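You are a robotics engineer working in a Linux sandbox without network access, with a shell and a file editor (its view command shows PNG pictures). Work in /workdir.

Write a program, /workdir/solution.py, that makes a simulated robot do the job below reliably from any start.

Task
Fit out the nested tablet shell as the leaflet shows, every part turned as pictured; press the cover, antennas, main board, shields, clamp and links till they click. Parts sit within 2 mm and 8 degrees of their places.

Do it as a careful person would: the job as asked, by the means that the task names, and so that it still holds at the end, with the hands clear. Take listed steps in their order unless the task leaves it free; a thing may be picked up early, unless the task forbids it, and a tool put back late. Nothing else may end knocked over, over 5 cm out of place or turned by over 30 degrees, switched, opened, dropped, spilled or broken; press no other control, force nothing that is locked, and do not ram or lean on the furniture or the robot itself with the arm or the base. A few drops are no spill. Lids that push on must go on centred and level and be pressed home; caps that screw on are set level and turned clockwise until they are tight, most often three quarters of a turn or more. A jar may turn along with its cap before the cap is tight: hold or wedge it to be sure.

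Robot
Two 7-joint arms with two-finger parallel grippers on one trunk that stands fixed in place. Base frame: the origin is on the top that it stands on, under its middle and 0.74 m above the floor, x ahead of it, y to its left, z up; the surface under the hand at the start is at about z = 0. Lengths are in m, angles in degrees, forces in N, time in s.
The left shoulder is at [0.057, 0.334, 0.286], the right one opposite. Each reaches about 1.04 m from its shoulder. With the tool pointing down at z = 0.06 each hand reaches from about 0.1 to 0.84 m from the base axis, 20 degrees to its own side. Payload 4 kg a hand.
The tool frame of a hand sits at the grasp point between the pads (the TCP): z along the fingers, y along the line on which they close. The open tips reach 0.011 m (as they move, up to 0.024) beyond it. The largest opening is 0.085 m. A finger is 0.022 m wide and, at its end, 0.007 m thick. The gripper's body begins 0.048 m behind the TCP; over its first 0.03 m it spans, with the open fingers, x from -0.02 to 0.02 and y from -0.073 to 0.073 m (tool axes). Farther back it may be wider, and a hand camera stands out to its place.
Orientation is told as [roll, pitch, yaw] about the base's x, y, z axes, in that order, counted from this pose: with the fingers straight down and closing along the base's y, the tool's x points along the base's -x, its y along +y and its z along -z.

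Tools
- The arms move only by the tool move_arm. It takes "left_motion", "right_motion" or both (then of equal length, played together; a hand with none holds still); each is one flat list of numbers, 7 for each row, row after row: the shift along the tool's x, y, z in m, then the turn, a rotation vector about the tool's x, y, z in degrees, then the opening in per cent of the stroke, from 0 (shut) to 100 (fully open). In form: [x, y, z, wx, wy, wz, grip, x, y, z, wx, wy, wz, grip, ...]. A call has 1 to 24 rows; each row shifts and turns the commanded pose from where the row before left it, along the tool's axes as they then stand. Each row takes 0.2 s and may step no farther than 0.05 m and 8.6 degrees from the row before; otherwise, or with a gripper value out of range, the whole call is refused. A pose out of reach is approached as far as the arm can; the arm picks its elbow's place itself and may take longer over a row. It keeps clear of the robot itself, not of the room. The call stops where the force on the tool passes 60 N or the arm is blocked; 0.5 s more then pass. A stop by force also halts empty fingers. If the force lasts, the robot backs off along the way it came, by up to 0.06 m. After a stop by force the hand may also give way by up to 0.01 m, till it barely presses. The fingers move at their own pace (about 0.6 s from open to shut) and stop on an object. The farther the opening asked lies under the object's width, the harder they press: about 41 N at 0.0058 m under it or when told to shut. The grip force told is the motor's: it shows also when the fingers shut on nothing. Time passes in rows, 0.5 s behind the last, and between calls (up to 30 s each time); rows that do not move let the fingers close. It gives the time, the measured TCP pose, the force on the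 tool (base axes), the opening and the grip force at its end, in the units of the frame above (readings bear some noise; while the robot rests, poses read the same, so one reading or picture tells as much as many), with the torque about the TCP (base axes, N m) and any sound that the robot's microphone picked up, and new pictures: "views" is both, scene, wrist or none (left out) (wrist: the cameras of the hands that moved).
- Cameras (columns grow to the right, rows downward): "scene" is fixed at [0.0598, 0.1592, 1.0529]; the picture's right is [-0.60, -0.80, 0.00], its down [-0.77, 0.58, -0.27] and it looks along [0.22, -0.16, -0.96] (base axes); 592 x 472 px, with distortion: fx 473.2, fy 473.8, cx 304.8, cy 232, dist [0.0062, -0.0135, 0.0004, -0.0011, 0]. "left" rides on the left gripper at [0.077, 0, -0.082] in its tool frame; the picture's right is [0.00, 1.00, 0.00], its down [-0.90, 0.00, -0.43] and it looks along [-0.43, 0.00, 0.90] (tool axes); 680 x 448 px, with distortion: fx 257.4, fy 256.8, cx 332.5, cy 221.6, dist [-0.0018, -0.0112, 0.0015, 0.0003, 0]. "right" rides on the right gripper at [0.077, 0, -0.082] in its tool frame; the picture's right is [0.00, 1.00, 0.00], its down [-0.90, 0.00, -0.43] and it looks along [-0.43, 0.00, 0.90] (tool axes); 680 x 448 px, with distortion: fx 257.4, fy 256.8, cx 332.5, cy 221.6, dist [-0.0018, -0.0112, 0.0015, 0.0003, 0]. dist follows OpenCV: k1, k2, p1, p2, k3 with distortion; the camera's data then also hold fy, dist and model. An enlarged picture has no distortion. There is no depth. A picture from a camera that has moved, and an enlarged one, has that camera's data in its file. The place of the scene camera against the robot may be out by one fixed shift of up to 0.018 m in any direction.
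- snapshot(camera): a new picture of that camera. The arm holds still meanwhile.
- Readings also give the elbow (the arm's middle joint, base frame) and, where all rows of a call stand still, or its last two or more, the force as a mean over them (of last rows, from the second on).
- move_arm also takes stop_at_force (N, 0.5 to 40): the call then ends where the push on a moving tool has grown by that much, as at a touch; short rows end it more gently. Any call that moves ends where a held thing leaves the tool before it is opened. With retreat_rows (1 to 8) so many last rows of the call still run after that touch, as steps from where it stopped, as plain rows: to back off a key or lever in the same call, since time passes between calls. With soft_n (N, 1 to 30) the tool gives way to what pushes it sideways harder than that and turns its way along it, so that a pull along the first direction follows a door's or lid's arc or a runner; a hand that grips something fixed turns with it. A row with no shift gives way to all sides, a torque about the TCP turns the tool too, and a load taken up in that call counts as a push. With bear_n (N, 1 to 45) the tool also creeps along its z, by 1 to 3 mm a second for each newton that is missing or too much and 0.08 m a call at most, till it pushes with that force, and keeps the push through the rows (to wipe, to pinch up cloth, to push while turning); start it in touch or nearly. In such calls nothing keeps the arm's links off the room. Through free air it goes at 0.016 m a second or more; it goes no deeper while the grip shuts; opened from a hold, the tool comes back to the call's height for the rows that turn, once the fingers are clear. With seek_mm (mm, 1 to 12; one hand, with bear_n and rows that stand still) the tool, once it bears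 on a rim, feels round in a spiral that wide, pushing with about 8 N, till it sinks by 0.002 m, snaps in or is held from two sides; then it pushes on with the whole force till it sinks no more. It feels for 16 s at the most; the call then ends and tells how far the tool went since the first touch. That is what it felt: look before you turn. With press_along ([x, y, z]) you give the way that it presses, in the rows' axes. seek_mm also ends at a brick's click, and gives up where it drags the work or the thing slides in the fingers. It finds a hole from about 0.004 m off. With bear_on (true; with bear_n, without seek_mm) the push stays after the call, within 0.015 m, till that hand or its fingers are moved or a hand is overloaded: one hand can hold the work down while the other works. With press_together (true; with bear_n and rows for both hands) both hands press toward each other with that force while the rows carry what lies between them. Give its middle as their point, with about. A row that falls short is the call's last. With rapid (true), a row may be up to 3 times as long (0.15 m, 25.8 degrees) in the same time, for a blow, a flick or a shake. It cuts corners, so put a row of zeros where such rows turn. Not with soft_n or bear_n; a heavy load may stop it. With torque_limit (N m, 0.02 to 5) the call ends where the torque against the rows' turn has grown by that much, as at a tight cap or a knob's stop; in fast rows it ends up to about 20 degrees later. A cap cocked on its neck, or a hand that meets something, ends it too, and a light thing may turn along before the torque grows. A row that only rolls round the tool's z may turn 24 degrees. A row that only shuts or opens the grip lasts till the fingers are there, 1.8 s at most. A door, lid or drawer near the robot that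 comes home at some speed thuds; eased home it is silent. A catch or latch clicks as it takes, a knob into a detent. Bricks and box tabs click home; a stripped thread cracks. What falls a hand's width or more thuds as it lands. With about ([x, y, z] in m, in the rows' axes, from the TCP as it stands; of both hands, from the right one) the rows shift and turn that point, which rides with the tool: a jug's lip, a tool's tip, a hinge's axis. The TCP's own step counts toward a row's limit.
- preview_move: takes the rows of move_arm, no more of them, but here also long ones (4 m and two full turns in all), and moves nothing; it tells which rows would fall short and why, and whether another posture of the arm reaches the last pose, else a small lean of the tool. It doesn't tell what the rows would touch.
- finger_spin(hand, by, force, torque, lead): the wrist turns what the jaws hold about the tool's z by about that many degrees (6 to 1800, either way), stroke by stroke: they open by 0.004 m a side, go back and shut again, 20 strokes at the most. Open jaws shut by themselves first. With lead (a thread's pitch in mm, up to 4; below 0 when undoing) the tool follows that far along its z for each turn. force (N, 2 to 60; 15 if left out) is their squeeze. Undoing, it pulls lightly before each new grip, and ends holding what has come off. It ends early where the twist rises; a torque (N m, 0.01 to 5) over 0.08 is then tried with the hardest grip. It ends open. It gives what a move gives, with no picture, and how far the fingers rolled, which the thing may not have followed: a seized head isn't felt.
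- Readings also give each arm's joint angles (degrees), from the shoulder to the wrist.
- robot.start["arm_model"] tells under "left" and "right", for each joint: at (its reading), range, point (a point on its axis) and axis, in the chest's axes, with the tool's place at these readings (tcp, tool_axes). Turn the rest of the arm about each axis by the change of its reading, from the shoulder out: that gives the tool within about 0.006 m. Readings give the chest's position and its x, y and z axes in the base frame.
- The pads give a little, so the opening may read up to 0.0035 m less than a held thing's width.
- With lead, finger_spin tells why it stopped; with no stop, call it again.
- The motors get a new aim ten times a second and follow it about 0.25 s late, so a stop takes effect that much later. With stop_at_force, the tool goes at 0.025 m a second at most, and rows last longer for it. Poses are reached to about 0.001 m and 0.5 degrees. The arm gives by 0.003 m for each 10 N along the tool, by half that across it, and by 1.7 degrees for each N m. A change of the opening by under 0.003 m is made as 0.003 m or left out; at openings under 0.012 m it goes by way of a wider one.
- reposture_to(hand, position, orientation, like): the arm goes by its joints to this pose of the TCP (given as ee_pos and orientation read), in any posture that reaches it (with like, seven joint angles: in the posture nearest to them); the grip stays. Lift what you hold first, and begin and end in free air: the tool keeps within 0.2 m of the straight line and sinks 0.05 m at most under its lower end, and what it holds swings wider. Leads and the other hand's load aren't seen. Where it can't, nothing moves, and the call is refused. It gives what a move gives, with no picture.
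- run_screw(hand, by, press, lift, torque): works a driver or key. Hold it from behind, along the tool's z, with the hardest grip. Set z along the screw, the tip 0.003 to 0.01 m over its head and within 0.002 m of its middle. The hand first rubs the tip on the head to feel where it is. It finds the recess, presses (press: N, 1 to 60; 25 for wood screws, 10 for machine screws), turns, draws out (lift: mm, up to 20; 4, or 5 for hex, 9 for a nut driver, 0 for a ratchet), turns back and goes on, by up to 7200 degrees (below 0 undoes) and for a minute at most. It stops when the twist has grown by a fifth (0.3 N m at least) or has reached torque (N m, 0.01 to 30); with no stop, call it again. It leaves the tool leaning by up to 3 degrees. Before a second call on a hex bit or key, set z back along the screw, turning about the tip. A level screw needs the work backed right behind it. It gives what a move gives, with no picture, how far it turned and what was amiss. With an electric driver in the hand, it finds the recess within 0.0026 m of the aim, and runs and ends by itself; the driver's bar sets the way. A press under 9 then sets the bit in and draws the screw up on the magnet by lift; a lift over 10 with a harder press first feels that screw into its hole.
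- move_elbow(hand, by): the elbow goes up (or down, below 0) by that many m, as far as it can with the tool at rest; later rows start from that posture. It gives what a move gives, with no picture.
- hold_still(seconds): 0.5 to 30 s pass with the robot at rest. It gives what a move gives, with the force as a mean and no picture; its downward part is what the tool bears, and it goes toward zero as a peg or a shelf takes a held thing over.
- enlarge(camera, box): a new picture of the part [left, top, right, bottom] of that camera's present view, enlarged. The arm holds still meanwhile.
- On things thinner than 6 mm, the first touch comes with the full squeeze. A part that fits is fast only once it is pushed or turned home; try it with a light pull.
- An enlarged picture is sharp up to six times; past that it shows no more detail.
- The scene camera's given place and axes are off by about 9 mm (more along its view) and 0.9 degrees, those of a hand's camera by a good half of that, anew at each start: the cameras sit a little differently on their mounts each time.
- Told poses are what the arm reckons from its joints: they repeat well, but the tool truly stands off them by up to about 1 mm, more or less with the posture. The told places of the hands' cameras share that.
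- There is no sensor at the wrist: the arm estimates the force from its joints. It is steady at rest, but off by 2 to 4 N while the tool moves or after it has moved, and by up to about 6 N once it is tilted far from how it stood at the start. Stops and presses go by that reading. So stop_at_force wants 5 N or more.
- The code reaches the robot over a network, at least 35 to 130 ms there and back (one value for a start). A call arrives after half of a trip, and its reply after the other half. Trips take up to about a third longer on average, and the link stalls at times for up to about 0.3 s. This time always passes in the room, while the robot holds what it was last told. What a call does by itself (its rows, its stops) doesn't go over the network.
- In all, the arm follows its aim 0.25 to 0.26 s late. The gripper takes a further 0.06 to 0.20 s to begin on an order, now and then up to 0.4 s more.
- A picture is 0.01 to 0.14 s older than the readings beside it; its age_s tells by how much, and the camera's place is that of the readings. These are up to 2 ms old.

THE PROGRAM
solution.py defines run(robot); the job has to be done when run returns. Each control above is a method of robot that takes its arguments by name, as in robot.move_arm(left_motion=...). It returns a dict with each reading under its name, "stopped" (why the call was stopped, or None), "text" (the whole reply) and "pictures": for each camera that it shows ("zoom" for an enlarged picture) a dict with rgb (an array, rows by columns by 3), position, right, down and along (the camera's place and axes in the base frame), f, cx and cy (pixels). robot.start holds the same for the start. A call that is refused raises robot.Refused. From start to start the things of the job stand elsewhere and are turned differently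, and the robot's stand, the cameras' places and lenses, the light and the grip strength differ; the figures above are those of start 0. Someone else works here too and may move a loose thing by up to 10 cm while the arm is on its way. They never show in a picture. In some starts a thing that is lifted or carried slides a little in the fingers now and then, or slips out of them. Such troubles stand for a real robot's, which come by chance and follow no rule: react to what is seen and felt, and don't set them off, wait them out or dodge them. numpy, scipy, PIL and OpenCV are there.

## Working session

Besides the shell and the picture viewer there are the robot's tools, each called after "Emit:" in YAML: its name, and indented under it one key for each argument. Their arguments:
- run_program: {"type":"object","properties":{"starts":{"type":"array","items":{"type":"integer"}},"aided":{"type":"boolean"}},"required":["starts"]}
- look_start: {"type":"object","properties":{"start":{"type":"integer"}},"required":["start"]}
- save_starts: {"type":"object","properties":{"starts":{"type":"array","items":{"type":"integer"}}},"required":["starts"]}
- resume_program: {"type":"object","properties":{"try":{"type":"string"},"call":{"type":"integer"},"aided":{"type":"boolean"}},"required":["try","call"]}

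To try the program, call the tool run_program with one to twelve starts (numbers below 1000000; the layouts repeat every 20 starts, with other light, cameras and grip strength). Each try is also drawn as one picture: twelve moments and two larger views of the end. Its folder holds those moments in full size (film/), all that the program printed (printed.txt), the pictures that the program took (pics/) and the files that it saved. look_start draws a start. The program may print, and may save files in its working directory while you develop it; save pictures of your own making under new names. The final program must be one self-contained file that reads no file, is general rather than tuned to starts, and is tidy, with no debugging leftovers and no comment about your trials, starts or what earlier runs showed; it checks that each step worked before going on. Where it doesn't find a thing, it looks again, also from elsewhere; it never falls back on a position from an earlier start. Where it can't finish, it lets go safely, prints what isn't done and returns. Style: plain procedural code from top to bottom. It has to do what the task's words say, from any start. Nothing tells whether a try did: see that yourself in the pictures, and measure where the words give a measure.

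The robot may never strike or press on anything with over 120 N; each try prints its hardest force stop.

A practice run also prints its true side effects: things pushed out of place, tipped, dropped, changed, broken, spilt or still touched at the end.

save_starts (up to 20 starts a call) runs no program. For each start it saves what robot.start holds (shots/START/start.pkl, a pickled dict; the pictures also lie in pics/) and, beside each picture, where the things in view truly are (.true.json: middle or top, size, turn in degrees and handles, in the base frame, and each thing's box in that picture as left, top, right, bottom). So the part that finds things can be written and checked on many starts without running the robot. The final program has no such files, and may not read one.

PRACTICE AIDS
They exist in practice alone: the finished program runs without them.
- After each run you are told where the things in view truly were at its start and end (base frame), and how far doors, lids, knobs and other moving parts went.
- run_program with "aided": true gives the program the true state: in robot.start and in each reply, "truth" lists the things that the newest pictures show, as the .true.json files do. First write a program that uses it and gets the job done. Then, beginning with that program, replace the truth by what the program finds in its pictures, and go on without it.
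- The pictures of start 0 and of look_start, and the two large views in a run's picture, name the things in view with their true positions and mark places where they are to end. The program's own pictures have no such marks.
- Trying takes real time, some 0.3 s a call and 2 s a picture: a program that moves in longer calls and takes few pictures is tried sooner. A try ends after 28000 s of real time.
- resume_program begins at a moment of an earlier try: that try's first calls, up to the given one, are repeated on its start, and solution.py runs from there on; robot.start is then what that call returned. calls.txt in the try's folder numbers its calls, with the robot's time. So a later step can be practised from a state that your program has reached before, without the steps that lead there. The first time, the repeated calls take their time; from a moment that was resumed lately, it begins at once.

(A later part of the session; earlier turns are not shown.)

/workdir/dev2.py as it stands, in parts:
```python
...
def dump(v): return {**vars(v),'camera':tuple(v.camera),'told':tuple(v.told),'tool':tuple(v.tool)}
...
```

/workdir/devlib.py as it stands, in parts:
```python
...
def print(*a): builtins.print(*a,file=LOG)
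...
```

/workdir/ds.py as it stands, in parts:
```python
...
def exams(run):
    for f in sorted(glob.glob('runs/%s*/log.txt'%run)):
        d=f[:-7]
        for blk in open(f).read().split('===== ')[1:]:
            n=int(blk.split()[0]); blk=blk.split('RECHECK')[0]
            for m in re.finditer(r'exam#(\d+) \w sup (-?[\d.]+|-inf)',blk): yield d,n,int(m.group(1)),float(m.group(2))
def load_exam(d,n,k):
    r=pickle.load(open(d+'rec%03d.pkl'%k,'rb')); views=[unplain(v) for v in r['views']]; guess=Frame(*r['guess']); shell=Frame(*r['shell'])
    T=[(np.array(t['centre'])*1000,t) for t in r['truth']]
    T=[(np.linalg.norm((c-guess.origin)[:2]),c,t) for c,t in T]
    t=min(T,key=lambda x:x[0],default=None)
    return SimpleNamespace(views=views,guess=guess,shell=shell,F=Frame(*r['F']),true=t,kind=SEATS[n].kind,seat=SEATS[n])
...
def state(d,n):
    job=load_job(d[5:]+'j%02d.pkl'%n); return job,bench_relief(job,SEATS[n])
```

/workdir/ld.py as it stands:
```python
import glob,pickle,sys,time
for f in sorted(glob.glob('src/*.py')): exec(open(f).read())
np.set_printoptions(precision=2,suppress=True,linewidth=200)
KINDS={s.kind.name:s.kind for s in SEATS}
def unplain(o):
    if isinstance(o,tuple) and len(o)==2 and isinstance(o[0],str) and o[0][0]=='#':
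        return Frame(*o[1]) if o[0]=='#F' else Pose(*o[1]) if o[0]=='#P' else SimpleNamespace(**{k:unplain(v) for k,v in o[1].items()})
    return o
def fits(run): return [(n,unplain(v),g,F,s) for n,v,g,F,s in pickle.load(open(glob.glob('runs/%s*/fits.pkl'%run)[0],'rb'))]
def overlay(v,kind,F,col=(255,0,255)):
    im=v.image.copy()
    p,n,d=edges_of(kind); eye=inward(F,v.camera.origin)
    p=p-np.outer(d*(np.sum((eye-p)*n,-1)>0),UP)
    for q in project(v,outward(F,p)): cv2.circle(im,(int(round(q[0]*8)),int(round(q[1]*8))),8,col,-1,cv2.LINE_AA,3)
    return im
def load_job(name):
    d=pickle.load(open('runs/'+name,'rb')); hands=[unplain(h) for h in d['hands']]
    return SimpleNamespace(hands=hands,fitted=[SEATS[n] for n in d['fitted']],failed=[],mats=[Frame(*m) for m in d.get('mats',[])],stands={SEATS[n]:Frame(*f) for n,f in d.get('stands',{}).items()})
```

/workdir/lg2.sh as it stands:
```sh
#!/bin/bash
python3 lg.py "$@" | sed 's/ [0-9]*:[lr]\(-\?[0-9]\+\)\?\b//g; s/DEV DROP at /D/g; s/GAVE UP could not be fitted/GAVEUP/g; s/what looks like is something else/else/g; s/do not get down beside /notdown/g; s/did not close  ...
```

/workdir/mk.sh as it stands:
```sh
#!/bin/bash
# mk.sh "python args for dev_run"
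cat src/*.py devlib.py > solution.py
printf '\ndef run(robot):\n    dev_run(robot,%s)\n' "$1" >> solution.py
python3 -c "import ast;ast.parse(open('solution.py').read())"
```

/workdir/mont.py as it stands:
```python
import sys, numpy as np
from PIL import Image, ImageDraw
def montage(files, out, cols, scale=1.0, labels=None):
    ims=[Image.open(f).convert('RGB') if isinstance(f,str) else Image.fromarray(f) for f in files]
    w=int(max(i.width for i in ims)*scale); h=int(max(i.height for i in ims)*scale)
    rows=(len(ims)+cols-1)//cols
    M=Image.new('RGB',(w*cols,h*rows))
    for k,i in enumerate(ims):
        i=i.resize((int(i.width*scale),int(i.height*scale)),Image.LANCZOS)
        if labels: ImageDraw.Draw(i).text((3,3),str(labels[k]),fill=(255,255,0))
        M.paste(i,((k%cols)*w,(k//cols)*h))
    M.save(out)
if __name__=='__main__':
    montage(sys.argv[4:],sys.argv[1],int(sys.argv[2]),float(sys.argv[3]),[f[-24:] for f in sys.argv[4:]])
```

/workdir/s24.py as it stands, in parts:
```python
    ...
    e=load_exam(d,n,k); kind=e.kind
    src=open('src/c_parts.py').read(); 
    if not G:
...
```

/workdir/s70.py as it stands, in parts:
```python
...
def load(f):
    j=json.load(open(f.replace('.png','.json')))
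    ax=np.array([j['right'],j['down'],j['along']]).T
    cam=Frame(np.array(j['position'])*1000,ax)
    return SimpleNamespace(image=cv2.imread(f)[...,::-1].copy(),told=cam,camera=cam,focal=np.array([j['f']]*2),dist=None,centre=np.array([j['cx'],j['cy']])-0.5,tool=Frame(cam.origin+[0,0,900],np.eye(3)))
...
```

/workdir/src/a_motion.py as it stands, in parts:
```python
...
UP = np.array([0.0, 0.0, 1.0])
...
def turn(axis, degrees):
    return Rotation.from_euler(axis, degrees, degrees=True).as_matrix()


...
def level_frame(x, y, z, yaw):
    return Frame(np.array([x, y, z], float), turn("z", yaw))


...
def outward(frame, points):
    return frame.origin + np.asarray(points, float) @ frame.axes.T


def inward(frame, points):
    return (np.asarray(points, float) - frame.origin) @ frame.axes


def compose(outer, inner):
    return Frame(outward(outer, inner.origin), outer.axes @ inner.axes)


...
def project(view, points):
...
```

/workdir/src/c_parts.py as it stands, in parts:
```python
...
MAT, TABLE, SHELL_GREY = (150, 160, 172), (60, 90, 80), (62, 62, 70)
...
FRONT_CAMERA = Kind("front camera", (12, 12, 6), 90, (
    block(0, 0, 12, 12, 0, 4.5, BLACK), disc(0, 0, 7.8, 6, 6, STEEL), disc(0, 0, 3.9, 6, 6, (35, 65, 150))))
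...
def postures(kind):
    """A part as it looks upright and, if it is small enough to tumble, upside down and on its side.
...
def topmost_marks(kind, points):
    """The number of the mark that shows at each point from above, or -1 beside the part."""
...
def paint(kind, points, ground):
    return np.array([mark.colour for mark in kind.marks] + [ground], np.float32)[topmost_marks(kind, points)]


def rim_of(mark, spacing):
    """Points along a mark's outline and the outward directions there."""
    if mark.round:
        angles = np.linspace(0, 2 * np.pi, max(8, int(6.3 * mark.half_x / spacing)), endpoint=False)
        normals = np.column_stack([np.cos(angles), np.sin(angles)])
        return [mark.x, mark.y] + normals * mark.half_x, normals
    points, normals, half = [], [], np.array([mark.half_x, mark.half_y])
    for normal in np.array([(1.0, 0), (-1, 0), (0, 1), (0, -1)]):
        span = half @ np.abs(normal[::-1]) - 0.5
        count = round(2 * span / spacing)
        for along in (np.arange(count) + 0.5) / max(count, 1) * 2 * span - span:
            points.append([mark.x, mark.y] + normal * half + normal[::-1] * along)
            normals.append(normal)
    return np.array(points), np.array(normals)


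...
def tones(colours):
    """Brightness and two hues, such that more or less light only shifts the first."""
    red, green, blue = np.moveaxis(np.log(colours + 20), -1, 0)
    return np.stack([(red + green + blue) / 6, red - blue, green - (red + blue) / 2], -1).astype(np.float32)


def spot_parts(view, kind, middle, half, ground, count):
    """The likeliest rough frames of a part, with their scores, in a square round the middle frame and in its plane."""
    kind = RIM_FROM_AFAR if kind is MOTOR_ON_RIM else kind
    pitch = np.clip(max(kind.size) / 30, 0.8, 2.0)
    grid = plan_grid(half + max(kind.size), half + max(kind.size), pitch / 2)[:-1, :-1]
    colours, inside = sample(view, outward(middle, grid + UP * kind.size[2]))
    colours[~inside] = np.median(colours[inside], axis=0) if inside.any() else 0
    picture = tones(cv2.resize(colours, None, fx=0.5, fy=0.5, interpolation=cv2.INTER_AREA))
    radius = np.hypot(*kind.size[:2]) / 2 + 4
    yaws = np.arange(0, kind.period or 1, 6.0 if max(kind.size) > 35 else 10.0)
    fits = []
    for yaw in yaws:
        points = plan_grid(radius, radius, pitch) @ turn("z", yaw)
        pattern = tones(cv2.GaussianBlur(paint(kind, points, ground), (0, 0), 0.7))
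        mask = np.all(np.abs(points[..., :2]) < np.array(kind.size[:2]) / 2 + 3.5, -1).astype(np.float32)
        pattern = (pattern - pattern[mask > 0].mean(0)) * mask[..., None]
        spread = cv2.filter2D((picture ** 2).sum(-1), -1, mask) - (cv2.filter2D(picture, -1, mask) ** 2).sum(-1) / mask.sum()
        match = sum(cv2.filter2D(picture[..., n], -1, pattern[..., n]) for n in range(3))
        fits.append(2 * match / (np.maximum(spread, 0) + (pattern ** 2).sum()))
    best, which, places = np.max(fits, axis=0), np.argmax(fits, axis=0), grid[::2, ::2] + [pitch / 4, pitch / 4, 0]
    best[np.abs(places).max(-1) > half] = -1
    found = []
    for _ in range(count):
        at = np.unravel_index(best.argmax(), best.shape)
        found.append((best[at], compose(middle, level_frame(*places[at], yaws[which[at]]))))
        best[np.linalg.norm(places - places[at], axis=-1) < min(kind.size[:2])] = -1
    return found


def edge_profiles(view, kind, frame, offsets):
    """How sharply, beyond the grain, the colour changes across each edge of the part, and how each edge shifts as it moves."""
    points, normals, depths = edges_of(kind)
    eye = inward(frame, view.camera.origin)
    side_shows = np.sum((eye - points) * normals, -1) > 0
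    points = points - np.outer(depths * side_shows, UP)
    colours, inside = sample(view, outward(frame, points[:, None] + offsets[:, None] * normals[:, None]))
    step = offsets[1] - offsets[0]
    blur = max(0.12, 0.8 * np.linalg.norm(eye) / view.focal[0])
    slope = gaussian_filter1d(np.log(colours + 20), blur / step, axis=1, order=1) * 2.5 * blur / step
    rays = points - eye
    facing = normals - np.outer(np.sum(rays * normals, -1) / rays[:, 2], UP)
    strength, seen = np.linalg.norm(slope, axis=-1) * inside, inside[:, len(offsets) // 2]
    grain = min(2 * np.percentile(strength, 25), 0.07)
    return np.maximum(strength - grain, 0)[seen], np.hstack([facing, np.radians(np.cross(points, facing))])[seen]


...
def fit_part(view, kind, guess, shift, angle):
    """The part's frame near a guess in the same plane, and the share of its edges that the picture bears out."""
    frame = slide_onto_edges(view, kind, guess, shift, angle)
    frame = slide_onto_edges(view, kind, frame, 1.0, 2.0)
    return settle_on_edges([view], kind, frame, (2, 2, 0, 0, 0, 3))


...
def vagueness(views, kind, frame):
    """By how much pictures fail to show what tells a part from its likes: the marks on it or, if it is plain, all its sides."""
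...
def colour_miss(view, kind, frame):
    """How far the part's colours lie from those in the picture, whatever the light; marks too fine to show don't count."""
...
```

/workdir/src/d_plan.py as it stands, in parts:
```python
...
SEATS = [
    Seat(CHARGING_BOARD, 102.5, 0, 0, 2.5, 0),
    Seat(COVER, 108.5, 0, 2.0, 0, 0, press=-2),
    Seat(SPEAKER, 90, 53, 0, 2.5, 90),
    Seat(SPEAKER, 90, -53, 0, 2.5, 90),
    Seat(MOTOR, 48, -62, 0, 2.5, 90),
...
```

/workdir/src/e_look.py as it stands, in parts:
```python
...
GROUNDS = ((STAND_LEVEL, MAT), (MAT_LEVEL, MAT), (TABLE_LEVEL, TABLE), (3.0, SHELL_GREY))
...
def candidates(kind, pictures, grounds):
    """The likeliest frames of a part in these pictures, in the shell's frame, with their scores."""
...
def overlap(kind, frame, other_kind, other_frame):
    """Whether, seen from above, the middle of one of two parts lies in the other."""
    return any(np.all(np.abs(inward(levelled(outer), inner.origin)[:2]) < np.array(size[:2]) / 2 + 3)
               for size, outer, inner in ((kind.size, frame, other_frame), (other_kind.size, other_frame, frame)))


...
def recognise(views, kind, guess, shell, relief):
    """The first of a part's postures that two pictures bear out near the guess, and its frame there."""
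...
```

View /workdir/v/b.jpg

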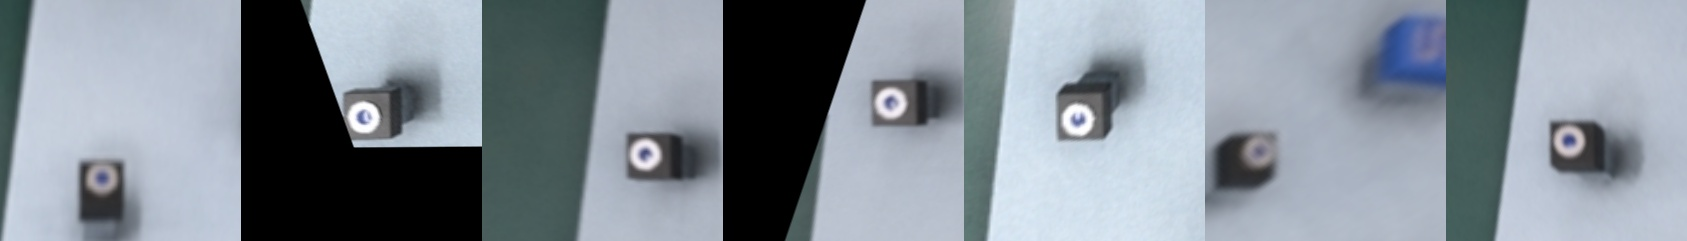

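```bash
cd /workdir && ls -d runs/*/over00.pkl | wc -l; cat > s72.py <<'E'
exec(open('ld.py').read())
if len(sys.argv)>1: exec(sys.argv[1])
kind=FRONT_CAMERA; tot=[]
for d in sorted(glob.glob('runs/*/over00.pkl'))[-22:]:
    d=d[:-10]; pics=[]
    for n in range(4):
        o=pickle.load(open(d+'over%02d.pkl'%n,'rb')); pics+=[(unplain(h),unplain(v),m,hf) for h,v,m,hf in o['pics']]
    job=load_job(d[5:]+'j00.pkl'); st=job.stands.get(SEATS[7])
    if st is None: print(d,'no stand'); continue
    out=[]
    for h,v,m,hf in pics:
        F=compose(h.shell,st)
        if np.abs(F.origin-m)[:2].max()>hf+20: continue
        sc,fr=spot_parts(v,kind,level_frame(*F.origin,0),8,MAT,1)[0]
        fr2,sup=fit_part(v,kind,fr,2.0,7.0); c=colour_miss(v,kind,fr2); g=vagueness([v],kind,fr2)
        out.append('%.2f (spot %.2f sup %.2f col %.2f vag %.2f)'%(1.5*sc+0.7*sup-2*(c+g),sc,sup,c,g)); tot.append((1.5*sc+0.7*sup-2*(c+g),sc,sup,c,g))
    if len(sys.argv)<3: print(d[5:-1],*out)
tot=np.array(tot); tot=tot[np.isfinite(tot[:,0])]; print(np.mean(tot,0),np.percentile(tot[:,0],[0,10,25]))
E
time python3 s72.py
```

```text
22
063_start261 -0.40 (spot 0.35 sup 0.27 col 0.49 vag 0.06) 0.56 (spot 0.57 sup 0.47 col 0.31 vag 0.00)
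063_start263 0.97 (spot 0.70 sup 0.79 col 0.32 vag 0.00)
063_start264 0.67 (spot 0.53 sup 0.63 col 0.28 vag 0.00)
063_start265 0.92 (spot 0.71 sup 0.66 col 0.30 vag 0.00) 0.34 (spot 0.51 sup 0.38 col 0.34 vag 0.00)
063_start266 0.30 (spot 0.52 sup 0.28 col 0.33 vag 0.00)
063_start268 1.25 (spot 0.80 sup 0.78 col 0.25 vag 0.00) 0.69 (spot 0.60 sup 0.59 col 0.31 vag 0.00)
063_start270 1.56 (spot 0.81 sup 1.00 col 0.18 vag 0.00) 1.39 (spot 0.82 sup 0.86 col 0.22 vag 0.00)
063_start271 1.17 (spot 0.78 sup 0.72 col 0.25 vag 0.00) 0.71 (spot 0.65 sup 0.64 col 0.36 vag 0.00)
064_start300 1.39 (spot 0.79 sup 0.81 col 0.18 vag 0.00) 0.05 (spot 0.42 sup 0.37 col 0.42 vag 0.00)
064_start301 0.26 (spot 0.54 sup 0.18 col 0.34 vag 0.00)
064_start302 1.09 (spot 0.55 sup 0.96 col 0.21 vag 0.00) 0.81 (spot 0.56 sup 0.87 col 0.32 vag 0.00)
064_start303 0.91 (spot 0.72 sup 0.62 col 0.30 vag 0.00)
064_start304 0.33 (spot 0.51 sup 0.37 col 0.35 vag 0.00)
064_start305 1.44 (spot 0.78 sup 0.84 col 0.16 vag 0.00) 0.18 (spot 0.47 sup 0.28 col 0.36 vag 0.00)
064_start306 0.78 (spot 0.57 sup 0.65 col 0.26 vag 0.00)
runs/064_start307/ no stand
064_start308 0.75 (spot 0.71 sup 0.54 col 0.35 vag 0.00) 0.16 (spot 0.50 sup 0.25 col 0.38 vag 0.00)
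064_start309 1.15 (spot 0.75 sup 0.66 col 0.22 vag 0.00) 0.98 (spot 0.60 sup 0.73 col 0.22 vag 0.00)
066_start311 1.33 (spot 0.78 sup 0.74 col 0.18 vag 0.00) 0.88 (spot 0.71 sup 0.63 col 0.32 vag 0.00)
066_start323 0.78 (spot 0.66 sup 0.66 col 0.33 vag 0.00)
066_start324 0.53 (spot 0.51 sup 0.50 col 0.29 vag 0.00)
066_start330 1.56 (spot 0.78 sup 1.00 col 0.15 vag 0.00) 1.48 (spot 0.82 sup 0.89 col 0.19 vag 0.00)
[0.82 0.64 0.62 0.29 0.  ] [-0.4   0.2   0.53]
real	0m1.944s
user	0m1.990s
sys	0m0.106s
```

```bash
cd /workdir && for v in "2.0,7.0" "3.5,7.0" "2.0,20.0" "3.5,20.0" "3.0,45.0"; do sed "s/fit_part(v,kind,fr,2.0,7.0)/fit_part(v,kind,fr,$v)/" s72.py > s72b.py; echo $v; python3 s72b.py pass q | tail -1; done
cat > s73.py <<'E'
exec(open('ld.py').read())
kind=FRONT_CAMERA; ims=[]
for d in ['063_start261','063_start266','064_start300','064_start301','064_start304','064_start305','064_start308']:
    d='runs/'+d+'/'; pics=[]
    for n in range(4):
        o=pickle.load(open(d+'over%02d.pkl'%n,'rb')); pics+=[(unplain(h),unplain(v),m,hf) for h,v,m,hf in o['pics']]
    job=load_job(d[5:]+'j00.pkl'); st=job.stands.get(SEATS[7])
    for h,v,m,hf in pics:
        F=compose(h.shell,st)
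        if np.abs(F.origin-m)[:2].max()>hf+20: continue
        sc,fr=spot_parts(v,kind,level_frame(*F.origin,0),8,MAT,1)[0]
        if sc>0.56: continue
        fr2,sup=fit_part(v,kind,fr,2.0,7.0)
        q=project(v,F.origin[None])[0].astype(int); K=6
        w=SimpleNamespace(**vars(v)); w.image=cv2.resize(cv2.getRectSubPix(v.image,(41,41),tuple(map(float,q))),None,fx=K,fy=K,interpolation=cv2.INTER_CUBIC); w.focal=v.focal*K; w.centre=(v.centre-(q-20)+0.5)*K-0.5
        ims.append(np.vstack([overlay(w,kind,fr),overlay(w,kind,fr2)]))
cv2.imwrite('v/b.jpg',np.hstack(ims)[...,::-1])
E
python3 s73.py
```

```text
2.0,7.0
[0.82 0.64 0.62 0.29 0.  ] [-0.4   0.2   0.53]
3.5,7.0
[0.82 0.64 0.62 0.29 0.  ] [-0.4   0.2   0.53]
2.0,20.0
[0.82 0.64 0.62 0.29 0.  ] [-0.38  0.21  0.45]
3.5,20.0
[0.82 0.64 0.62 0.29 0.  ] [-0.38  0.21  0.45]
3.0,45.0
[0.82 0.64 0.62 0.29 0.  ] [-0.39  0.2   0.45]
```

View /workdir/v/b.jpg

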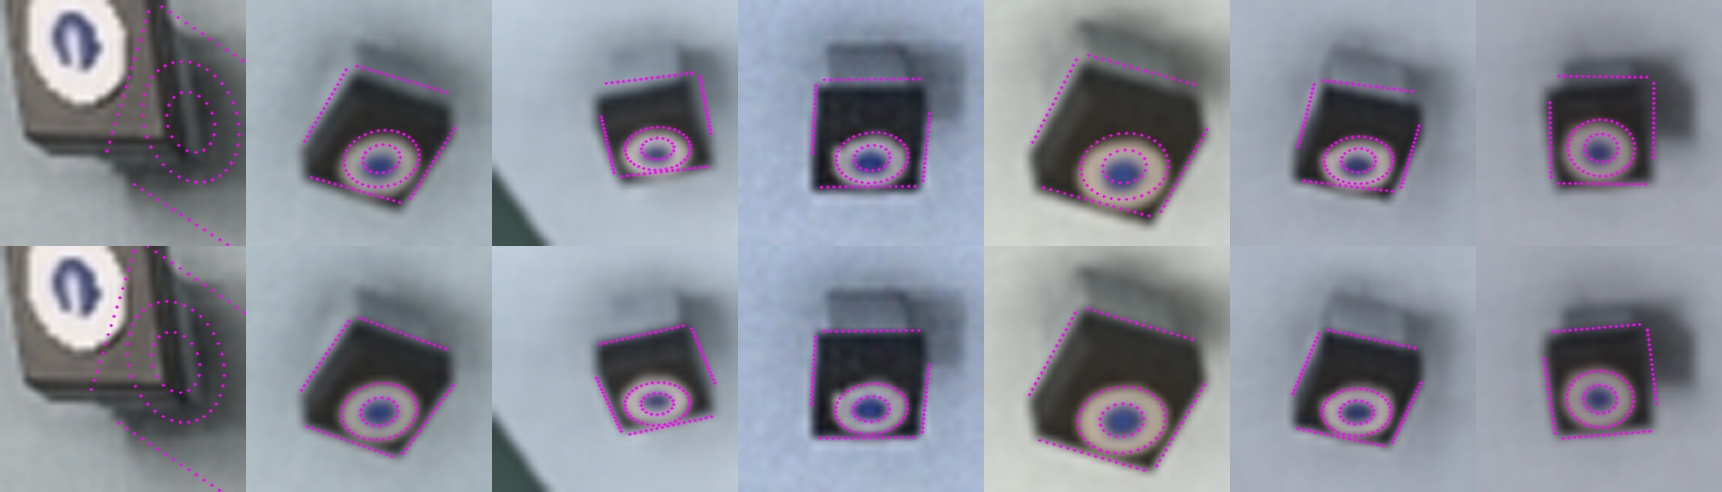

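```bash
cd /workdir && cat > s74.py <<'E'
exec(open('ld.py').read())
cv2.setNumThreads(1)
if sys.argv[1]=='A':
    src=open('src/c_parts.py').read(); src=src[src.index('def spot_parts'):src.index('def edge_profiles')]
    src=src.replace("    fits = []\n","    eye, fits = inward(middle, view.camera.origin), []\n")
    src=src.replace("        pattern = tones(cv2.GaussianBlur(paint(kind, points, ground), (0, 0), 0.7))\n",
"""        side = paint(kind._replace(marks=kind.marks[:1]), points - kind.size[2] * eye / eye[2] @ turn("z", yaw), ground)
        top = np.where(topmost_marks(kind, points)[..., None] < 0, side, paint(kind, points, ground))
        pattern = tones(cv2.GaussianBlur(top, (0, 0), 0.7))
""")
    exec(src)
res={}
for d in sorted(glob.glob('runs/*/over00.pkl'))[-22:]:
    d=d[:-10]; pics=[]
    for n in range(8):
        o=pickle.load(open(d+'over%02d.pkl'%n,'rb')); pics+=[(unplain(h),unplain(v),m,hf) for h,v,m,hf in o['pics']]
    job=load_job(d[5:]+'j00.pkl'); late=load_job(sorted(glob.glob(d+'j*.pkl'))[-1][5:])
    for n in (4,5,7,8):
        seat=SEATS[n]; st=late.stands.get(seat) or job.stands.get(seat)
        c=candidates(seat.kind,pics,GROUNDS[:1])
        t=max([s for s,f in c if np.linalg.norm((f.origin-st.origin)[:2])<6],default=-1)
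        f=max([s for s,f in c if np.linalg.norm((f.origin-st.origin)[:2])>12 and not any(overlap(seat.kind,f,o.kind,p) for o,p in job.stands.items())],default=-1)
        res.setdefault(n,[]).append((t,f))
for n,r in res.items():
    r=np.array(r); print(SEATS[n].kind.name,'\n true',r[:,0],'\n false',r[:,1])
E
(python3 s74.py O > /tmp/o.txt & python3 s74.py A > /tmp/a.txt; wait); cat /tmp/o.txt /tmp/a.txt
```

```text
motor 
 true [1.44 1.65 1.59 1.48 1.4  1.73 1.71 1.7  1.38 1.34 1.65 1.62 1.41 1.52 1.61 1.52 1.28 1.23 1.51 1.6  1.56 1.66] 
 false [-1.   -1.   -1.   -1.   -1.   -1.   -0.23 -1.   -1.   -1.   -1.   -1.   -1.   -1.   -1.   -1.   -1.   -1.   -1.   -1.   -1.   -0.13]
headphone jack 
 true [1.68 1.5  1.45 1.41 1.03 1.43 1.7  1.58 1.46 1.61 1.46 1.62 1.36 1.3  1.32 1.47 1.21 1.66 1.18 1.56 1.44 1.71] 
 false [-0.25  0.17  0.22 -1.   -0.47 -0.31  0.1  -0.1  -0.42 -0.6   0.08  0.03  0.03 -1.   -0.47  0.21 -0.31 -0.31 -0.15 -0.07  0.09 -0.15]
front camera 
 true [ 0.54  0.96  0.7   0.91  0.3   1.28  1.57  1.22  1.44  0.33  1.08 -1.    0.39  1.43  0.82  0.17  0.82  1.2   1.36  0.76  0.54  1.56] 
 false [-0.4  -0.29 -0.52 -0.57 -0.46 -0.41 -0.27 -0.45 -0.05 -0.18 -0.24 -0.13 -0.4  -0.43 -0.41 -0.31 -0.15 -0.27 -0.44 -0.27 -0.35 -0.25]
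rear camera 
 true [ 1.66  1.35  0.25  1.21  1.42  1.53  1.54  1.85  1.68  1.62  1.54  1.61 -1.    1.62  1.34  1.54  1.47  1.59  1.71  1.24  0.84  1.59] 
 false [-1.   -1.   -0.54 -1.   -1.   -1.   -1.   -1.   -0.6  -1.   -1.   -1.   -1.   -1.   -1.   -1.   -1.   -1.   -1.   -1.   -1.   -1.  ]
motor 
 true [1.43 1.65 1.59 1.47 1.41 1.73 1.71 1.7  1.38 1.34 1.64 1.62 1.41 1.52 1.61 1.52 1.29 1.23 1.51 1.6  1.56 1.66] 
 false [-1.   -1.   -1.   -1.   -1.   -1.   -0.21 -1.   -1.   -1.   -1.   -1.   -1.   -1.   -1.   -1.   -1.   -1.   -1.   -1.   -1.   -0.12]
headphone jack 
 true [1.47 1.44 1.39 1.34 1.03 1.5  1.65 1.38 1.32 1.42 1.48 1.55 1.3  1.28 1.41 1.31 1.31 1.54 1.19 1.49 1.38 1.66] 
 false [-0.75  0.15 -0.9  -0.48 -0.46 -0.49 -0.12 -0.3  -0.93 -0.58  0.13 -0.04 -0.05 -0.41 -0.42  0.16 -0.32 -0.84 -1.    0.13 -1.16 -0.2 ]
front camera 
 true [ 0.9   1.04  1.14  0.84  0.72  1.26  1.64  1.15  1.35  0.73  1.36 -1.    0.83  1.35  1.21  0.59  0.7   1.33  1.31  0.86  0.92  1.71] 
 false [-0.39 -0.24 -0.42 -0.48 -0.51 -0.25 -0.27 -0.47 -0.05 -0.31 -0.26 -0.13 -0.41 -0.33 -0.4  -0.43 -0.05 -0.26 -0.4  -0.2  -0.33 -0.13]
rear camera 
 true [ 1.6   1.42  0.34  1.21  1.49  1.52  1.7   1.81  1.64  1.53  1.7   1.57 -1.    1.58  1.53  1.46  1.46  1.56  1.7   1.33  0.92  1.76] 
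 false [-1.   -1.   -1.   -1.   -1.   -1.   -1.   -1.   -1.   -1.   -1.   -1.   -1.   -1.   -1.   -1.   -1.   -1.   -1.   -1.   -1.   -0.93]
```

```bash
cd /workdir && python3 - <<'E'
p='src/c_parts.py'; s=open(p).read()
s=s.replace('''    yaws = np.arange(0, kind.period or 1, 6.0 if max(kind.size) > 35 else 10.0)
    fits = []
''','''    yaws = np.arange(0, kind.period or 1, 6.0 if max(kind.size) > 35 else 10.0)
    eye, fits = inward(middle, view.camera.origin), []
''')
s=s.replace('''        pattern = tones(cv2.GaussianBlur(paint(kind, points, ground), (0, 0), 0.7))
''','''        pattern = tones(cv2.GaussianBlur(paint_aslant(kind, points, ground, eye @ turn("z", yaw)), (0, 0), 0.7))
''')
s=s.replace('''def rim_of(mark, spacing):''','''def paint_aslant(kind, points, ground, eye):
    """The colours at points in the plane of a part's top, with as much of its side as shows from the eye."""
    foot = paint(kind._replace(marks=kind.marks[:1]), points - eye / eye[2] * (kind.size[2] - kind.marks[0].bottom), ground)
    return np.where(topmost_marks(kind, points)[..., None] < 0, foot, paint(kind, points, ground))


def rim_of(mark, spacing):''')
open(p,'w').write(s)
E
cat s68.py | head -40; for r in 059 060 061 062 063 064 066; do echo $r $(ls runs/${r}_*/rec*.pkl 2>/dev/null| wc -l) $(ls runs/${r}_*/over*.pkl 2>/dev/null | wc -l); done; cat s69.py | head -40
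```

```text
from ds import *
cv2.setNumThreads(1)
part=int(sys.argv[1])
for i,(d,n,k,s) in enumerate([e for e in exams('064') if e[1] in (5,14)]):
    if i%2!=part: continue
    e=load_exam(d,n,k)
    if not e.true or e.true[0]>16 or e.true[2]['tilt']<60: continue
    if '301' in d and k>75: continue
    job,relief=state(d,n)
    try:
        shape,F=recognise(e.views,e.kind,e.guess,e.shell,relief); print(d[-4:],k,e.kind.name,e.true[2]['tilt'],e.true[2]['yaw'],shape.size,outward(F,UP*shape.size[2]/2)-e.true[1],'%.0f %.0f'%(yaw_of(F),tilt_of(F)))
    except Missing: print(d[-4:],k,e.kind.name,e.true[2]['tilt'],'none')
059 0 0
060 0 0
061 0 0
062 0 0
063 134 145
064 926 828
066 125 53
from ds import *
d='runs/064_start301/'; job,relief=state(d,6); pics=[]; crops=[]
for o in range(19,24):
    r=pickle.load(open(d+'over%02d.pkl'%o,'rb')); h,v,m,hf=r['pics'][0]; h,v=unplain(h),unplain(v)
    t=[t for t in r['truth'] if 'key' in t['name']]
    if not t: continue
    c=np.array(t[0]['centre'])*1000; p=project(v,c).astype(int)
    crops.append(cv2.resize(np.pad(v.image,((200,200),(200,200),(0,0)))[p[1]+130:p[1]+270,p[0]+130:p[0]+270],(280,280)))
    out=''
    for n,shape in enumerate(postures(KEYS)):
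        sc,F=spot_parts(v,shape,level_frame(*c[:2],5,0),8,MAT,1)[0]; G,sup=max((fit_part(v,shape,g,2,7) for g in either_way(shape,F)),key=lambda x:x[1])
        out+='| %d spot %.2f sup %.2f col %.2f vag %.2f '%(n,sc,sup,colour_miss(v,shape,G),vagueness([v],shape,G))
    print(o,out)
cv2.imwrite('v/a.jpg',np.hstack(crops)[...,::-1])
```

```bash
cd /workdir && cat ds.py && cat > s75.py <<'E'
from ds import *
cv2.setNumThreads(1)
import ds
if sys.argv[1]=='O': ds.paint_aslant=lambda kind,points,ground,eye: paint(kind,points,ground)
out={}; t0=time.time(); seen=set()
for run in ('064','066','063'):
  for d,n,k,s in exams(run):
    try: e=load_exam(d,n,k)
    except Exception: continue
    if not e.true or e.true[0]>16: continue
    key=(d,n,tuple(np.round(e.true[1])))
    if key in seen: continue
    seen.add(key)
    job,relief=state(d,n)
    try:
        shape,F=recognise(e.views,e.kind,e.guess,e.shell,relief); r=(postures(e.kind).index(shape),round(float(np.linalg.norm(outward(F,UP*shape.size[2]/2)-e.true[1])),1))
    except Missing: r=None
    out[d[-13:],k,e.kind.name,e.true[2]['tilt']]=r
pickle.dump(out,open('/tmp/rec_%s.pkl'%sys.argv[1],'wb')); print(len(out),time.time()-t0)
E
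(timeout 560 python3 s75.py O & timeout 560 python3 s75.py A; wait); python3 - <<'E'
import pickle
O,A=(pickle.load(open('/tmp/rec_%s.pkl'%x,'rb')) for x in 'OA')
for k in O:
    o,a=O[k],A[k]
    if (o is None)!=(a is None) or o and (o[0]!=a[0] or abs(o[1]-a[1])>0.7): print(k,o,a)
print(sum(v is None for v in O.values()),sum(v is None for v in A.values()))
print([k for k in A if A[k] is None])
E
```

```text
# labelled exam records of a run
from ld import *
import re
KN={'kitted charging board':CHARGING_BOARD,'vibration motor':MOTOR,'headphone jack':JACK,'volume key block':KEYS,'rear camera':REAR_CAMERA,'front camera':FRONT_CAMERA,'battery cell':CELL,'speaker box':SPEAKER,'port cover':COVER,'ribbon clamp':CLAMP,'main board':MAIN_BOARD,'large shield':LARGE_SHIELD,'small shield':SMALL_SHIELD,'antenna':ANTENNA,'battery link':LINK}
def exams(run):
    for f in sorted(glob.glob('runs/%s*/log.txt'%run)):
        d=f[:-7]
        for blk in open(f).read().split('===== ')[1:]:
            n=int(blk.split()[0]); blk=blk.split('RECHECK')[0]
            for m in re.finditer(r'exam#(\d+) \w sup (-?[\d.]+|-inf)',blk): yield d,n,int(m.group(1)),float(m.group(2))
def load_exam(d,n,k):
    r=pickle.load(open(d+'rec%03d.pkl'%k,'rb')); views=[unplain(v) for v in r['views']]; guess=Frame(*r['guess']); shell=Frame(*r['shell'])
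    T=[(np.array(t['centre'])*1000,t) for t in r['truth']]
    T=[(np.linalg.norm((c-guess.origin)[:2]),c,t) for c,t in T]
    t=min(T,key=lambda x:x[0],default=None)
    return SimpleNamespace(views=views,guess=guess,shell=shell,F=Frame(*r['F']),true=t,kind=SEATS[n].kind,seat=SEATS[n])
@lru_cache(maxsize=4)
def state(d,n):
    job=load_job(d[5:]+'j%02d.pkl'%n); return job,bench_relief(job,SEATS[n])
Traceback (most recent call last):
  File "/workdir/s75.py", line 7, in <module>
    for d,n,k,s in exams(run):
                   ~~~~~^^^^^
  File "/workdir/ds.py", line 9, in exams
    n=int(blk.split()[0]); blk=blk.split('RECHECK')[0]
ValueError: invalid literal for int() with base 10: 'PLACE'
Traceback (most recent call last):
  File "/workdir/s75.py", line 7, in <module>
    for d,n,k,s in exams(run):
                   ~~~~~^^^^^
  File "/workdir/ds.py", line 9, in exams
    n=int(blk.split()[0]); blk=blk.split('RECHECK')[0]
ValueError: invalid literal for int() with base 10: 'PLACE'
Traceback (most recent call last):
  File "<stdin>", line 2, in <module>
  File "<stdin>", line 2, in <genexpr>
FileNotFoundError: [Errno 2] No such file or directory: '/tmp/rec_O.pkl'
```

```bash
cd /workdir && sed -i "s/('064','066','063')/('064','066')/" s75.py && (nohup nice -n 19 python3 s75.py O > /tmp/o.txt 2>&1 &) ; (nohup nice -n 19 python3 s75.py A > /tmp/a.txt 2>&1 &); sleep 3; ./mk.sh "None,19,drop=0.3,tries=12,go_on=True,norecheck=True,skip=(4,14)"
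```

```text
(no output)
```

Emit:
run_program:
  starts: [341,347,348,350]
  aided: true

```text
start 341: the program ran to its end; ended at 1653 s after 1391 calls; force stops 0; side effects: none; picture: runs/067_start341/film.png
truly, at the start (base frame, m): kitted charging board middle [0.366, -0.322, 0.015], turned 72.0 degrees; vibration motor middle [0.226, -0.143, 0.016], turned -108.0 degrees; headphone jack middle [0.206, -0.203, 0.016], turned 164.0 degrees; volume key block middle [0.227, -0.292, 0.016], turned -22.0 degrees; rear camera middle [0.193, 0.344, 0.016], turned -77.0 degrees; front camera middle [0.182, 0.427, 0.016], turned -91.0 degrees; battery cell middle [0.336, -0.174, 0.015], turned -106.0 degrees; speaker box middle [0.279, -0.128, 0.016], turned -105.0 degrees; battery cell middle [0.296, -0.291, 0.015], turned -110.0 degrees; speaker box middle [0.263, -0.186, 0.016], turned -16.0 degrees; port cover middle [0.241, -0.24, 0.015], turned -111.0 degrees; ribbon clamp middle [0.225, 0.471, 0.016], turned -87.0 degrees; main board middle [0.33, 0.351, 0.015], turned -81.0 degrees; large shield middle [0.35, 0.43, 0.012], turned 7.0 degrees; small shield middle [0.342, 0.497, 0.012], turned -86.0 degrees; antenna middle [0.244, 0.336, 0.016], turned -80.0 degrees
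truly, at the end (base frame, m): kitted charging board middle [0.27, -0.022, 0.015], turned 90.0 degrees; vibration motor middle [0.208, 0.032, 0.016], turned -101.0 degrees; headphone jack middle [0.333, 0.032, 0.016], turned -90.0 degrees; volume key block middle [0.333, 0.096, 0.016], turned -90.0 degrees; rear camera middle [0.329, 0.176, 0.017], turned -90.0 degrees; front camera middle [0.211, 0.176, 0.017], turned -90.0 degrees; battery cell middle [0.301, 0.061, 0.016], turned -90.0 degrees; speaker box middle [0.323, -0.01, 0.016], turned -90.0 degrees; battery cell middle [0.239, 0.061, 0.016], turned -90.0 degrees; speaker box middle [0.217, -0.01, 0.016], turned -90.0 degrees; port cover middle [0.27, -0.028, 0.018], turned -91.0 degrees; ribbon clamp middle [0.27, 0.117, 0.017], turned 90.0 degrees; main board middle [0.27, 0.153, 0.017], turned -90.0 degrees; large shield middle [0.294, 0.156, 0.019], turned 90.0 degrees; small shield middle [0.248, 0.156, 0.019], turned -90.0 degrees; antenna middle [0.329, 0.142, 0.016], turned -90.0 degrees

start 347: the program ran to its end; ended at 1705 s after 1514 calls; force stops 0; side effects: none; picture: runs/067_start347/film.png
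truly, at the start (base frame, m): kitted charging board middle [0.41, -0.397, 0.015], turned 72.0 degrees; vibration motor middle [0.271, -0.217, 0.016], turned -108.0 degrees; headphone jack middle [0.25, -0.277, 0.016], turned 164.0 degrees; volume key block middle [0.27, -0.366, 0.016], turned -22.0 degrees; rear camera middle [0.268, 0.304, 0.016], turned -77.0 degrees; front camera middle [0.258, 0.388, 0.016], turned -91.0 degrees; battery cell middle [0.38, -0.248, 0.015], turned -106.0 degrees; speaker box middle [0.324, -0.202, 0.016], turned -105.0 degrees; battery cell middle [0.34, -0.365, 0.015], turned -110.0 degrees; speaker box middle [0.307, -0.26, 0.016], turned -16.0 degrees; port cover middle [0.285, -0.314, 0.015], turned -111.0 degrees; ribbon clamp middle [0.301, 0.431, 0.016], turned -87.0 degrees; main board middle [0.405, 0.311, 0.015], turned -81.0 degrees; large shield middle [0.425, 0.39, 0.012], turned 7.0 degrees; small shield middle [0.417, 0.457, 0.012], turned -86.0 degrees; antenna middle [0.319, 0.296, 0.016], turned -80.0 degrees
truly, at the end (base frame, m): kitted charging board middle [0.32, -0.072, 0.015], turned 89.0 degrees; vibration motor middle [0.258, -0.018, 0.016], turned -103.0 degrees; headphone jack middle [0.383, -0.018, 0.016], turned -90.0 degrees; volume key block middle [0.383, 0.046, 0.016], turned -90.0 degrees; rear camera middle [0.379, 0.126, 0.017], turned 180.0 degrees; front camera middle [0.261, 0.126, 0.017], turned -90.0 degrees; battery cell middle [0.351, 0.011, 0.016], turned -90.0 degrees; speaker box middle [0.373, -0.06, 0.016], turned -90.0 degrees; battery cell middle [0.289, 0.011, 0.016], turned -90.0 degrees; speaker box middle [0.267, -0.06, 0.016], turned -90.0 degrees; port cover middle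 [0.32, -0.078, 0.018], turned -90.0 degrees; ribbon clamp middle [0.32, 0.067, 0.017], turned -90.0 degrees; main board middle [0.32, 0.103, 0.017], turned -90.0 degrees; large shield middle [0.344, 0.106, 0.019], turned 90.0 degrees; small shield middle [0.298, 0.106, 0.019], turned -90.0 degrees; antenna middle [0.379, 0.092, 0.016], turned -90.0 degrees

start 348: the program ran to its end; ended at 1759 s after 1576 calls; force stops 0; side effects: none; picture: runs/067_start348/film.png
truly, at the start (base frame, m): kitted charging board middle [0.307, -0.58, 0.015], turned 121.0 degrees; vibration motor middle [0.08, -0.568, 0.016], turned -59.0 degrees; headphone jack middle [0.113, -0.623, 0.016], turned -147.0 degrees; volume key block middle [0.193, -0.665, 0.016], turned 27.0 degrees; rear camera middle [0.176, -0.015, 0.016], turned -69.0 degrees; front camera middle [0.155, 0.066, 0.016], turned -83.0 degrees; battery cell middle [0.175, -0.505, 0.015], turned -57.0 degrees; speaker box middle [0.104, -0.518, 0.016], turned -56.0 degrees; battery cell middle [0.238, -0.612, 0.015], turned -61.0 degrees; speaker box middle [0.137, -0.569, 0.016], turned 33.0 degrees; port cover middle [0.163, -0.62, 0.015], turned -62.0 degrees; ribbon clamp middle [0.192, 0.115, 0.016], turned -79.0 degrees; main board middle [0.311, 0.01, 0.015], turned -73.0 degrees; large shield middle [0.321, 0.091, 0.012], turned 15.0 degrees; small shield middle [0.304, 0.157, 0.012], turned -78.0 degrees; antenna middle [0.228, -0.016, 0.016], turned -72.0 degrees
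truly, at the end (base frame, m): kitted charging board middle [0.27, -0.322, 0.015], turned 90.0 degrees; vibration motor middle [0.208, -0.269, 0.016], turned -66.0 degrees; headphone jack middle [0.333, -0.268, 0.016], turned -90.0 degrees; volume key block middle [0.333, -0.204, 0.016], turned -90.0 degrees; rear camera middle [0.329, -0.124, 0.017], turned -90.0 degrees; front camera middle [0.211, -0.124, 0.017], turned -90.0 degrees; battery cell middle [0.301, -0.239, 0.016], turned -90.0 degrees; speaker box middle [0.323, -0.311, 0.016], turned -90.0 degrees; battery cell middle [0.239, -0.239, 0.016], turned -90.0 degrees; speaker box middle [0.217, -0.31, 0.016], turned 90.0 degrees; port cover middle [0.27, -0.328, 0.018], turned -89.0 degrees; ribbon clamp middle [0.27, -0.183, 0.017], turned -90.0 degrees; main board middle [0.27, -0.147, 0.017], turned -90.0 degrees; large shield middle [0.294, -0.144, 0.019], turned 90.0 degrees; small shield middle [0.248, -0.144, 0.019], turned -90.0 degrees; antenna middle [0.329, -0.158, 0.016], turned 90.0 degrees

start 350: the program ran to its end; ended at 2592 s after 1942 calls; force stops 0; side effects: none; picture: runs/067_start350/film.png
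truly, at the start (base frame, m): kitted charging board middle [0.364, -0.115, 0.015], turned 116.0 degrees; vibration motor middle [0.139, -0.083, 0.016], turned -64.0 degrees; headphone jack middle [0.166, -0.141, 0.016], turned -152.0 degrees; volume key block middle [0.243, -0.19, 0.016], turned 22.0 degrees; rear camera middle [0.227, 0.442, 0.016], turned -74.0 degrees; front camera middle [0.212, 0.524, 0.016], turned -88.0 degrees; battery cell middle [0.239, -0.029, 0.015], turned -62.0 degrees; speaker box middle [0.167, -0.036, 0.016], turned -61.0 degrees; battery cell middle [0.292, -0.141, 0.015], turned -66.0 degrees; speaker box middle [0.195, -0.088, 0.016], turned 28.0 degrees; port cover middle [0.217, -0.142, 0.015], turned -67.0 degrees; ribbon clamp middle [0.252, 0.57, 0.016], turned -84.0 degrees; main board middle [0.363, 0.457, 0.015], turned -78.0 degrees; large shield middle [0.379, 0.537, 0.012], turned 10.0 degrees; small shield middle [0.367, 0.604, 0.012], turned -83.0 degrees; antenna middle [0.279, 0.437, 0.016], turned -77.0 degrees
truly, at the end (base frame, m): kitted charging board middle [0.32, 0.128, 0.015], turned 91.0 degrees; vibration motor middle [0.258, 0.183, 0.016], turned -64.0 degrees; headphone jack middle [0.383, 0.182, 0.016], turned -90.0 degrees; volume key block middle [0.383, 0.246, 0.016], turned -90.0 degrees; rear camera middle [0.379, 0.326, 0.017], turned -90.0 degrees; front camera middle [0.261, 0.327, 0.017], turned 0.0 degrees; battery cell middle [0.351, 0.211, 0.016], turned -90.0 degrees; speaker box middle [0.268, 0.141, 0.016], turned -90.0 degrees; battery cell middle [0.29, 0.211, 0.016], turned -90.0 degrees; speaker box middle [0.373, 0.141, 0.016], turned 90.0 degrees; port cover middle [0.32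, 0.122, 0.018], turned -90.0 degrees; ribbon clamp middle [0.32, 0.267, 0.017], turned -90.0 degrees; main board middle [0.32, 0.303, 0.017], turned -90.0 degrees; large shield middle [0.344, 0.306, 0.019], turned 90.0 degrees; small shield middle [0.298, 0.306, 0.019], turned 90.0 degrees; antenna middle [0.379, 0.292, 0.016], turned -90.0 degrees
```

```bash
cd /workdir; cat src/*.py > solution.py; W=400 ./lg2.sh 067; grep -c "DEV DROP" runs/067_*/log.txt; cat /tmp/o.txt /tmp/a.txt; pgrep -fa s75; python3 - <<'E'
import pickle
O,A=(pickle.load(open('/tmp/rec_%s.pkl'%x,'rb')) for x in 'OA')
for k in O:
    o,a=O[k],A[k]
    if (o is None)!=(a is None) or o and (o[0]!=a[0] or abs(o[1]-a[1])>0.7): print(k,o,a)
print(sum(v is None for v in O.values()),sum(v is None for v in A.values()))
print([k for k in A if A[k] is None])
E
python3 mont.py v/a.jpg 2 1 runs/067_*/end.jpg
```

```text
## 067_start341 cannot 0 elbow 4 
 0: r [125 r SLIP] <stopped> l ok
 8: l-25 <REST [ 19 -31 0] 0> l ok
 11: l [779 l SLIP] <stopped> l ok
 12: l <D0.04> l <REST [-350.17 79.57 -2.5 ] 97> l ok
 18: l ok <END real 1699s>
## 067_start347 cannot 0 elbow 12 
 0: r [127 heard: thud] <D0.71> l ok
 2: l <D0.29> r <REST [ 19 -31 0] 135> <TURN> l66.0 l ok
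 8: r <D0.95> l <REST [ 19 -31 0] 135> <TURN> l ok
 18: l ok <END real 1731s>
## 067_start348 cannot 6 elbow 9 
 1: r-25 <D0.08> r <REST [19 31 0] 0> l ok
 2: r-10 <REST [19 31 0] 0> r ok
 6: r <REST [19 31 0] 45> <D0.92> <KEYS expect 45 see 178 FLIPPED> r-10 <noclose> <KEYS expect -2 see 174 FLIPPED> l <REST [ 19 -31 0] 15> <TURN> r66.0 l ok
 9: l <D0.29> l <REST [ 19 -31 0] 15> <TURN> l ok
 10: l <SLID 65 -1.5 sup0 0.51 sup 0.78 gap 26.1> ok
 16: r <REST [19 31 4] 0> l ok
 18: l ok <END real 1767s>
## 067_start350 cannot 6 elbow 12 
 3: <notthere>*5 <GAVEUP>
 7: l-10 <D0.76> l-10 <REST [ 19 -31 0] -30> <TURN> l66.0 r ok
 16: l <D0.55> <notthere> l ok
 18: l-10 ok <RECHECK 3> <notthere> l <REST [19 31 4] 0> <SLID 101 -2.25 sup0 0.43 sup 0.62 gap 30.4> r <REST [ 19 -31 4] -30> <TURN> l66.0 l ok <END real 2807s>
runs/067_start341/log.txt:2
runs/067_start347/log.txt:7
runs/067_start348/log.txt:4
runs/067_start350/log.txt:6
352 984.2425637245178
352 984.8847277164459
8 8
[('064_start300/', 35, 'front camera', 180), ('064_start303/', 15, 'motor', 90), ('064_start308/', 15, 'motor', 90), ('064_start308/', 29, 'volume keys', 89), ('064_start309/', 6, 'speaker', 180), ('066_start311/', 24, 'ribbon clamp', 0), ('066_start324/', 32, 'ribbon clamp', 0), ('066_start330/', 34, 'ribbon clamp', 0)]
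```

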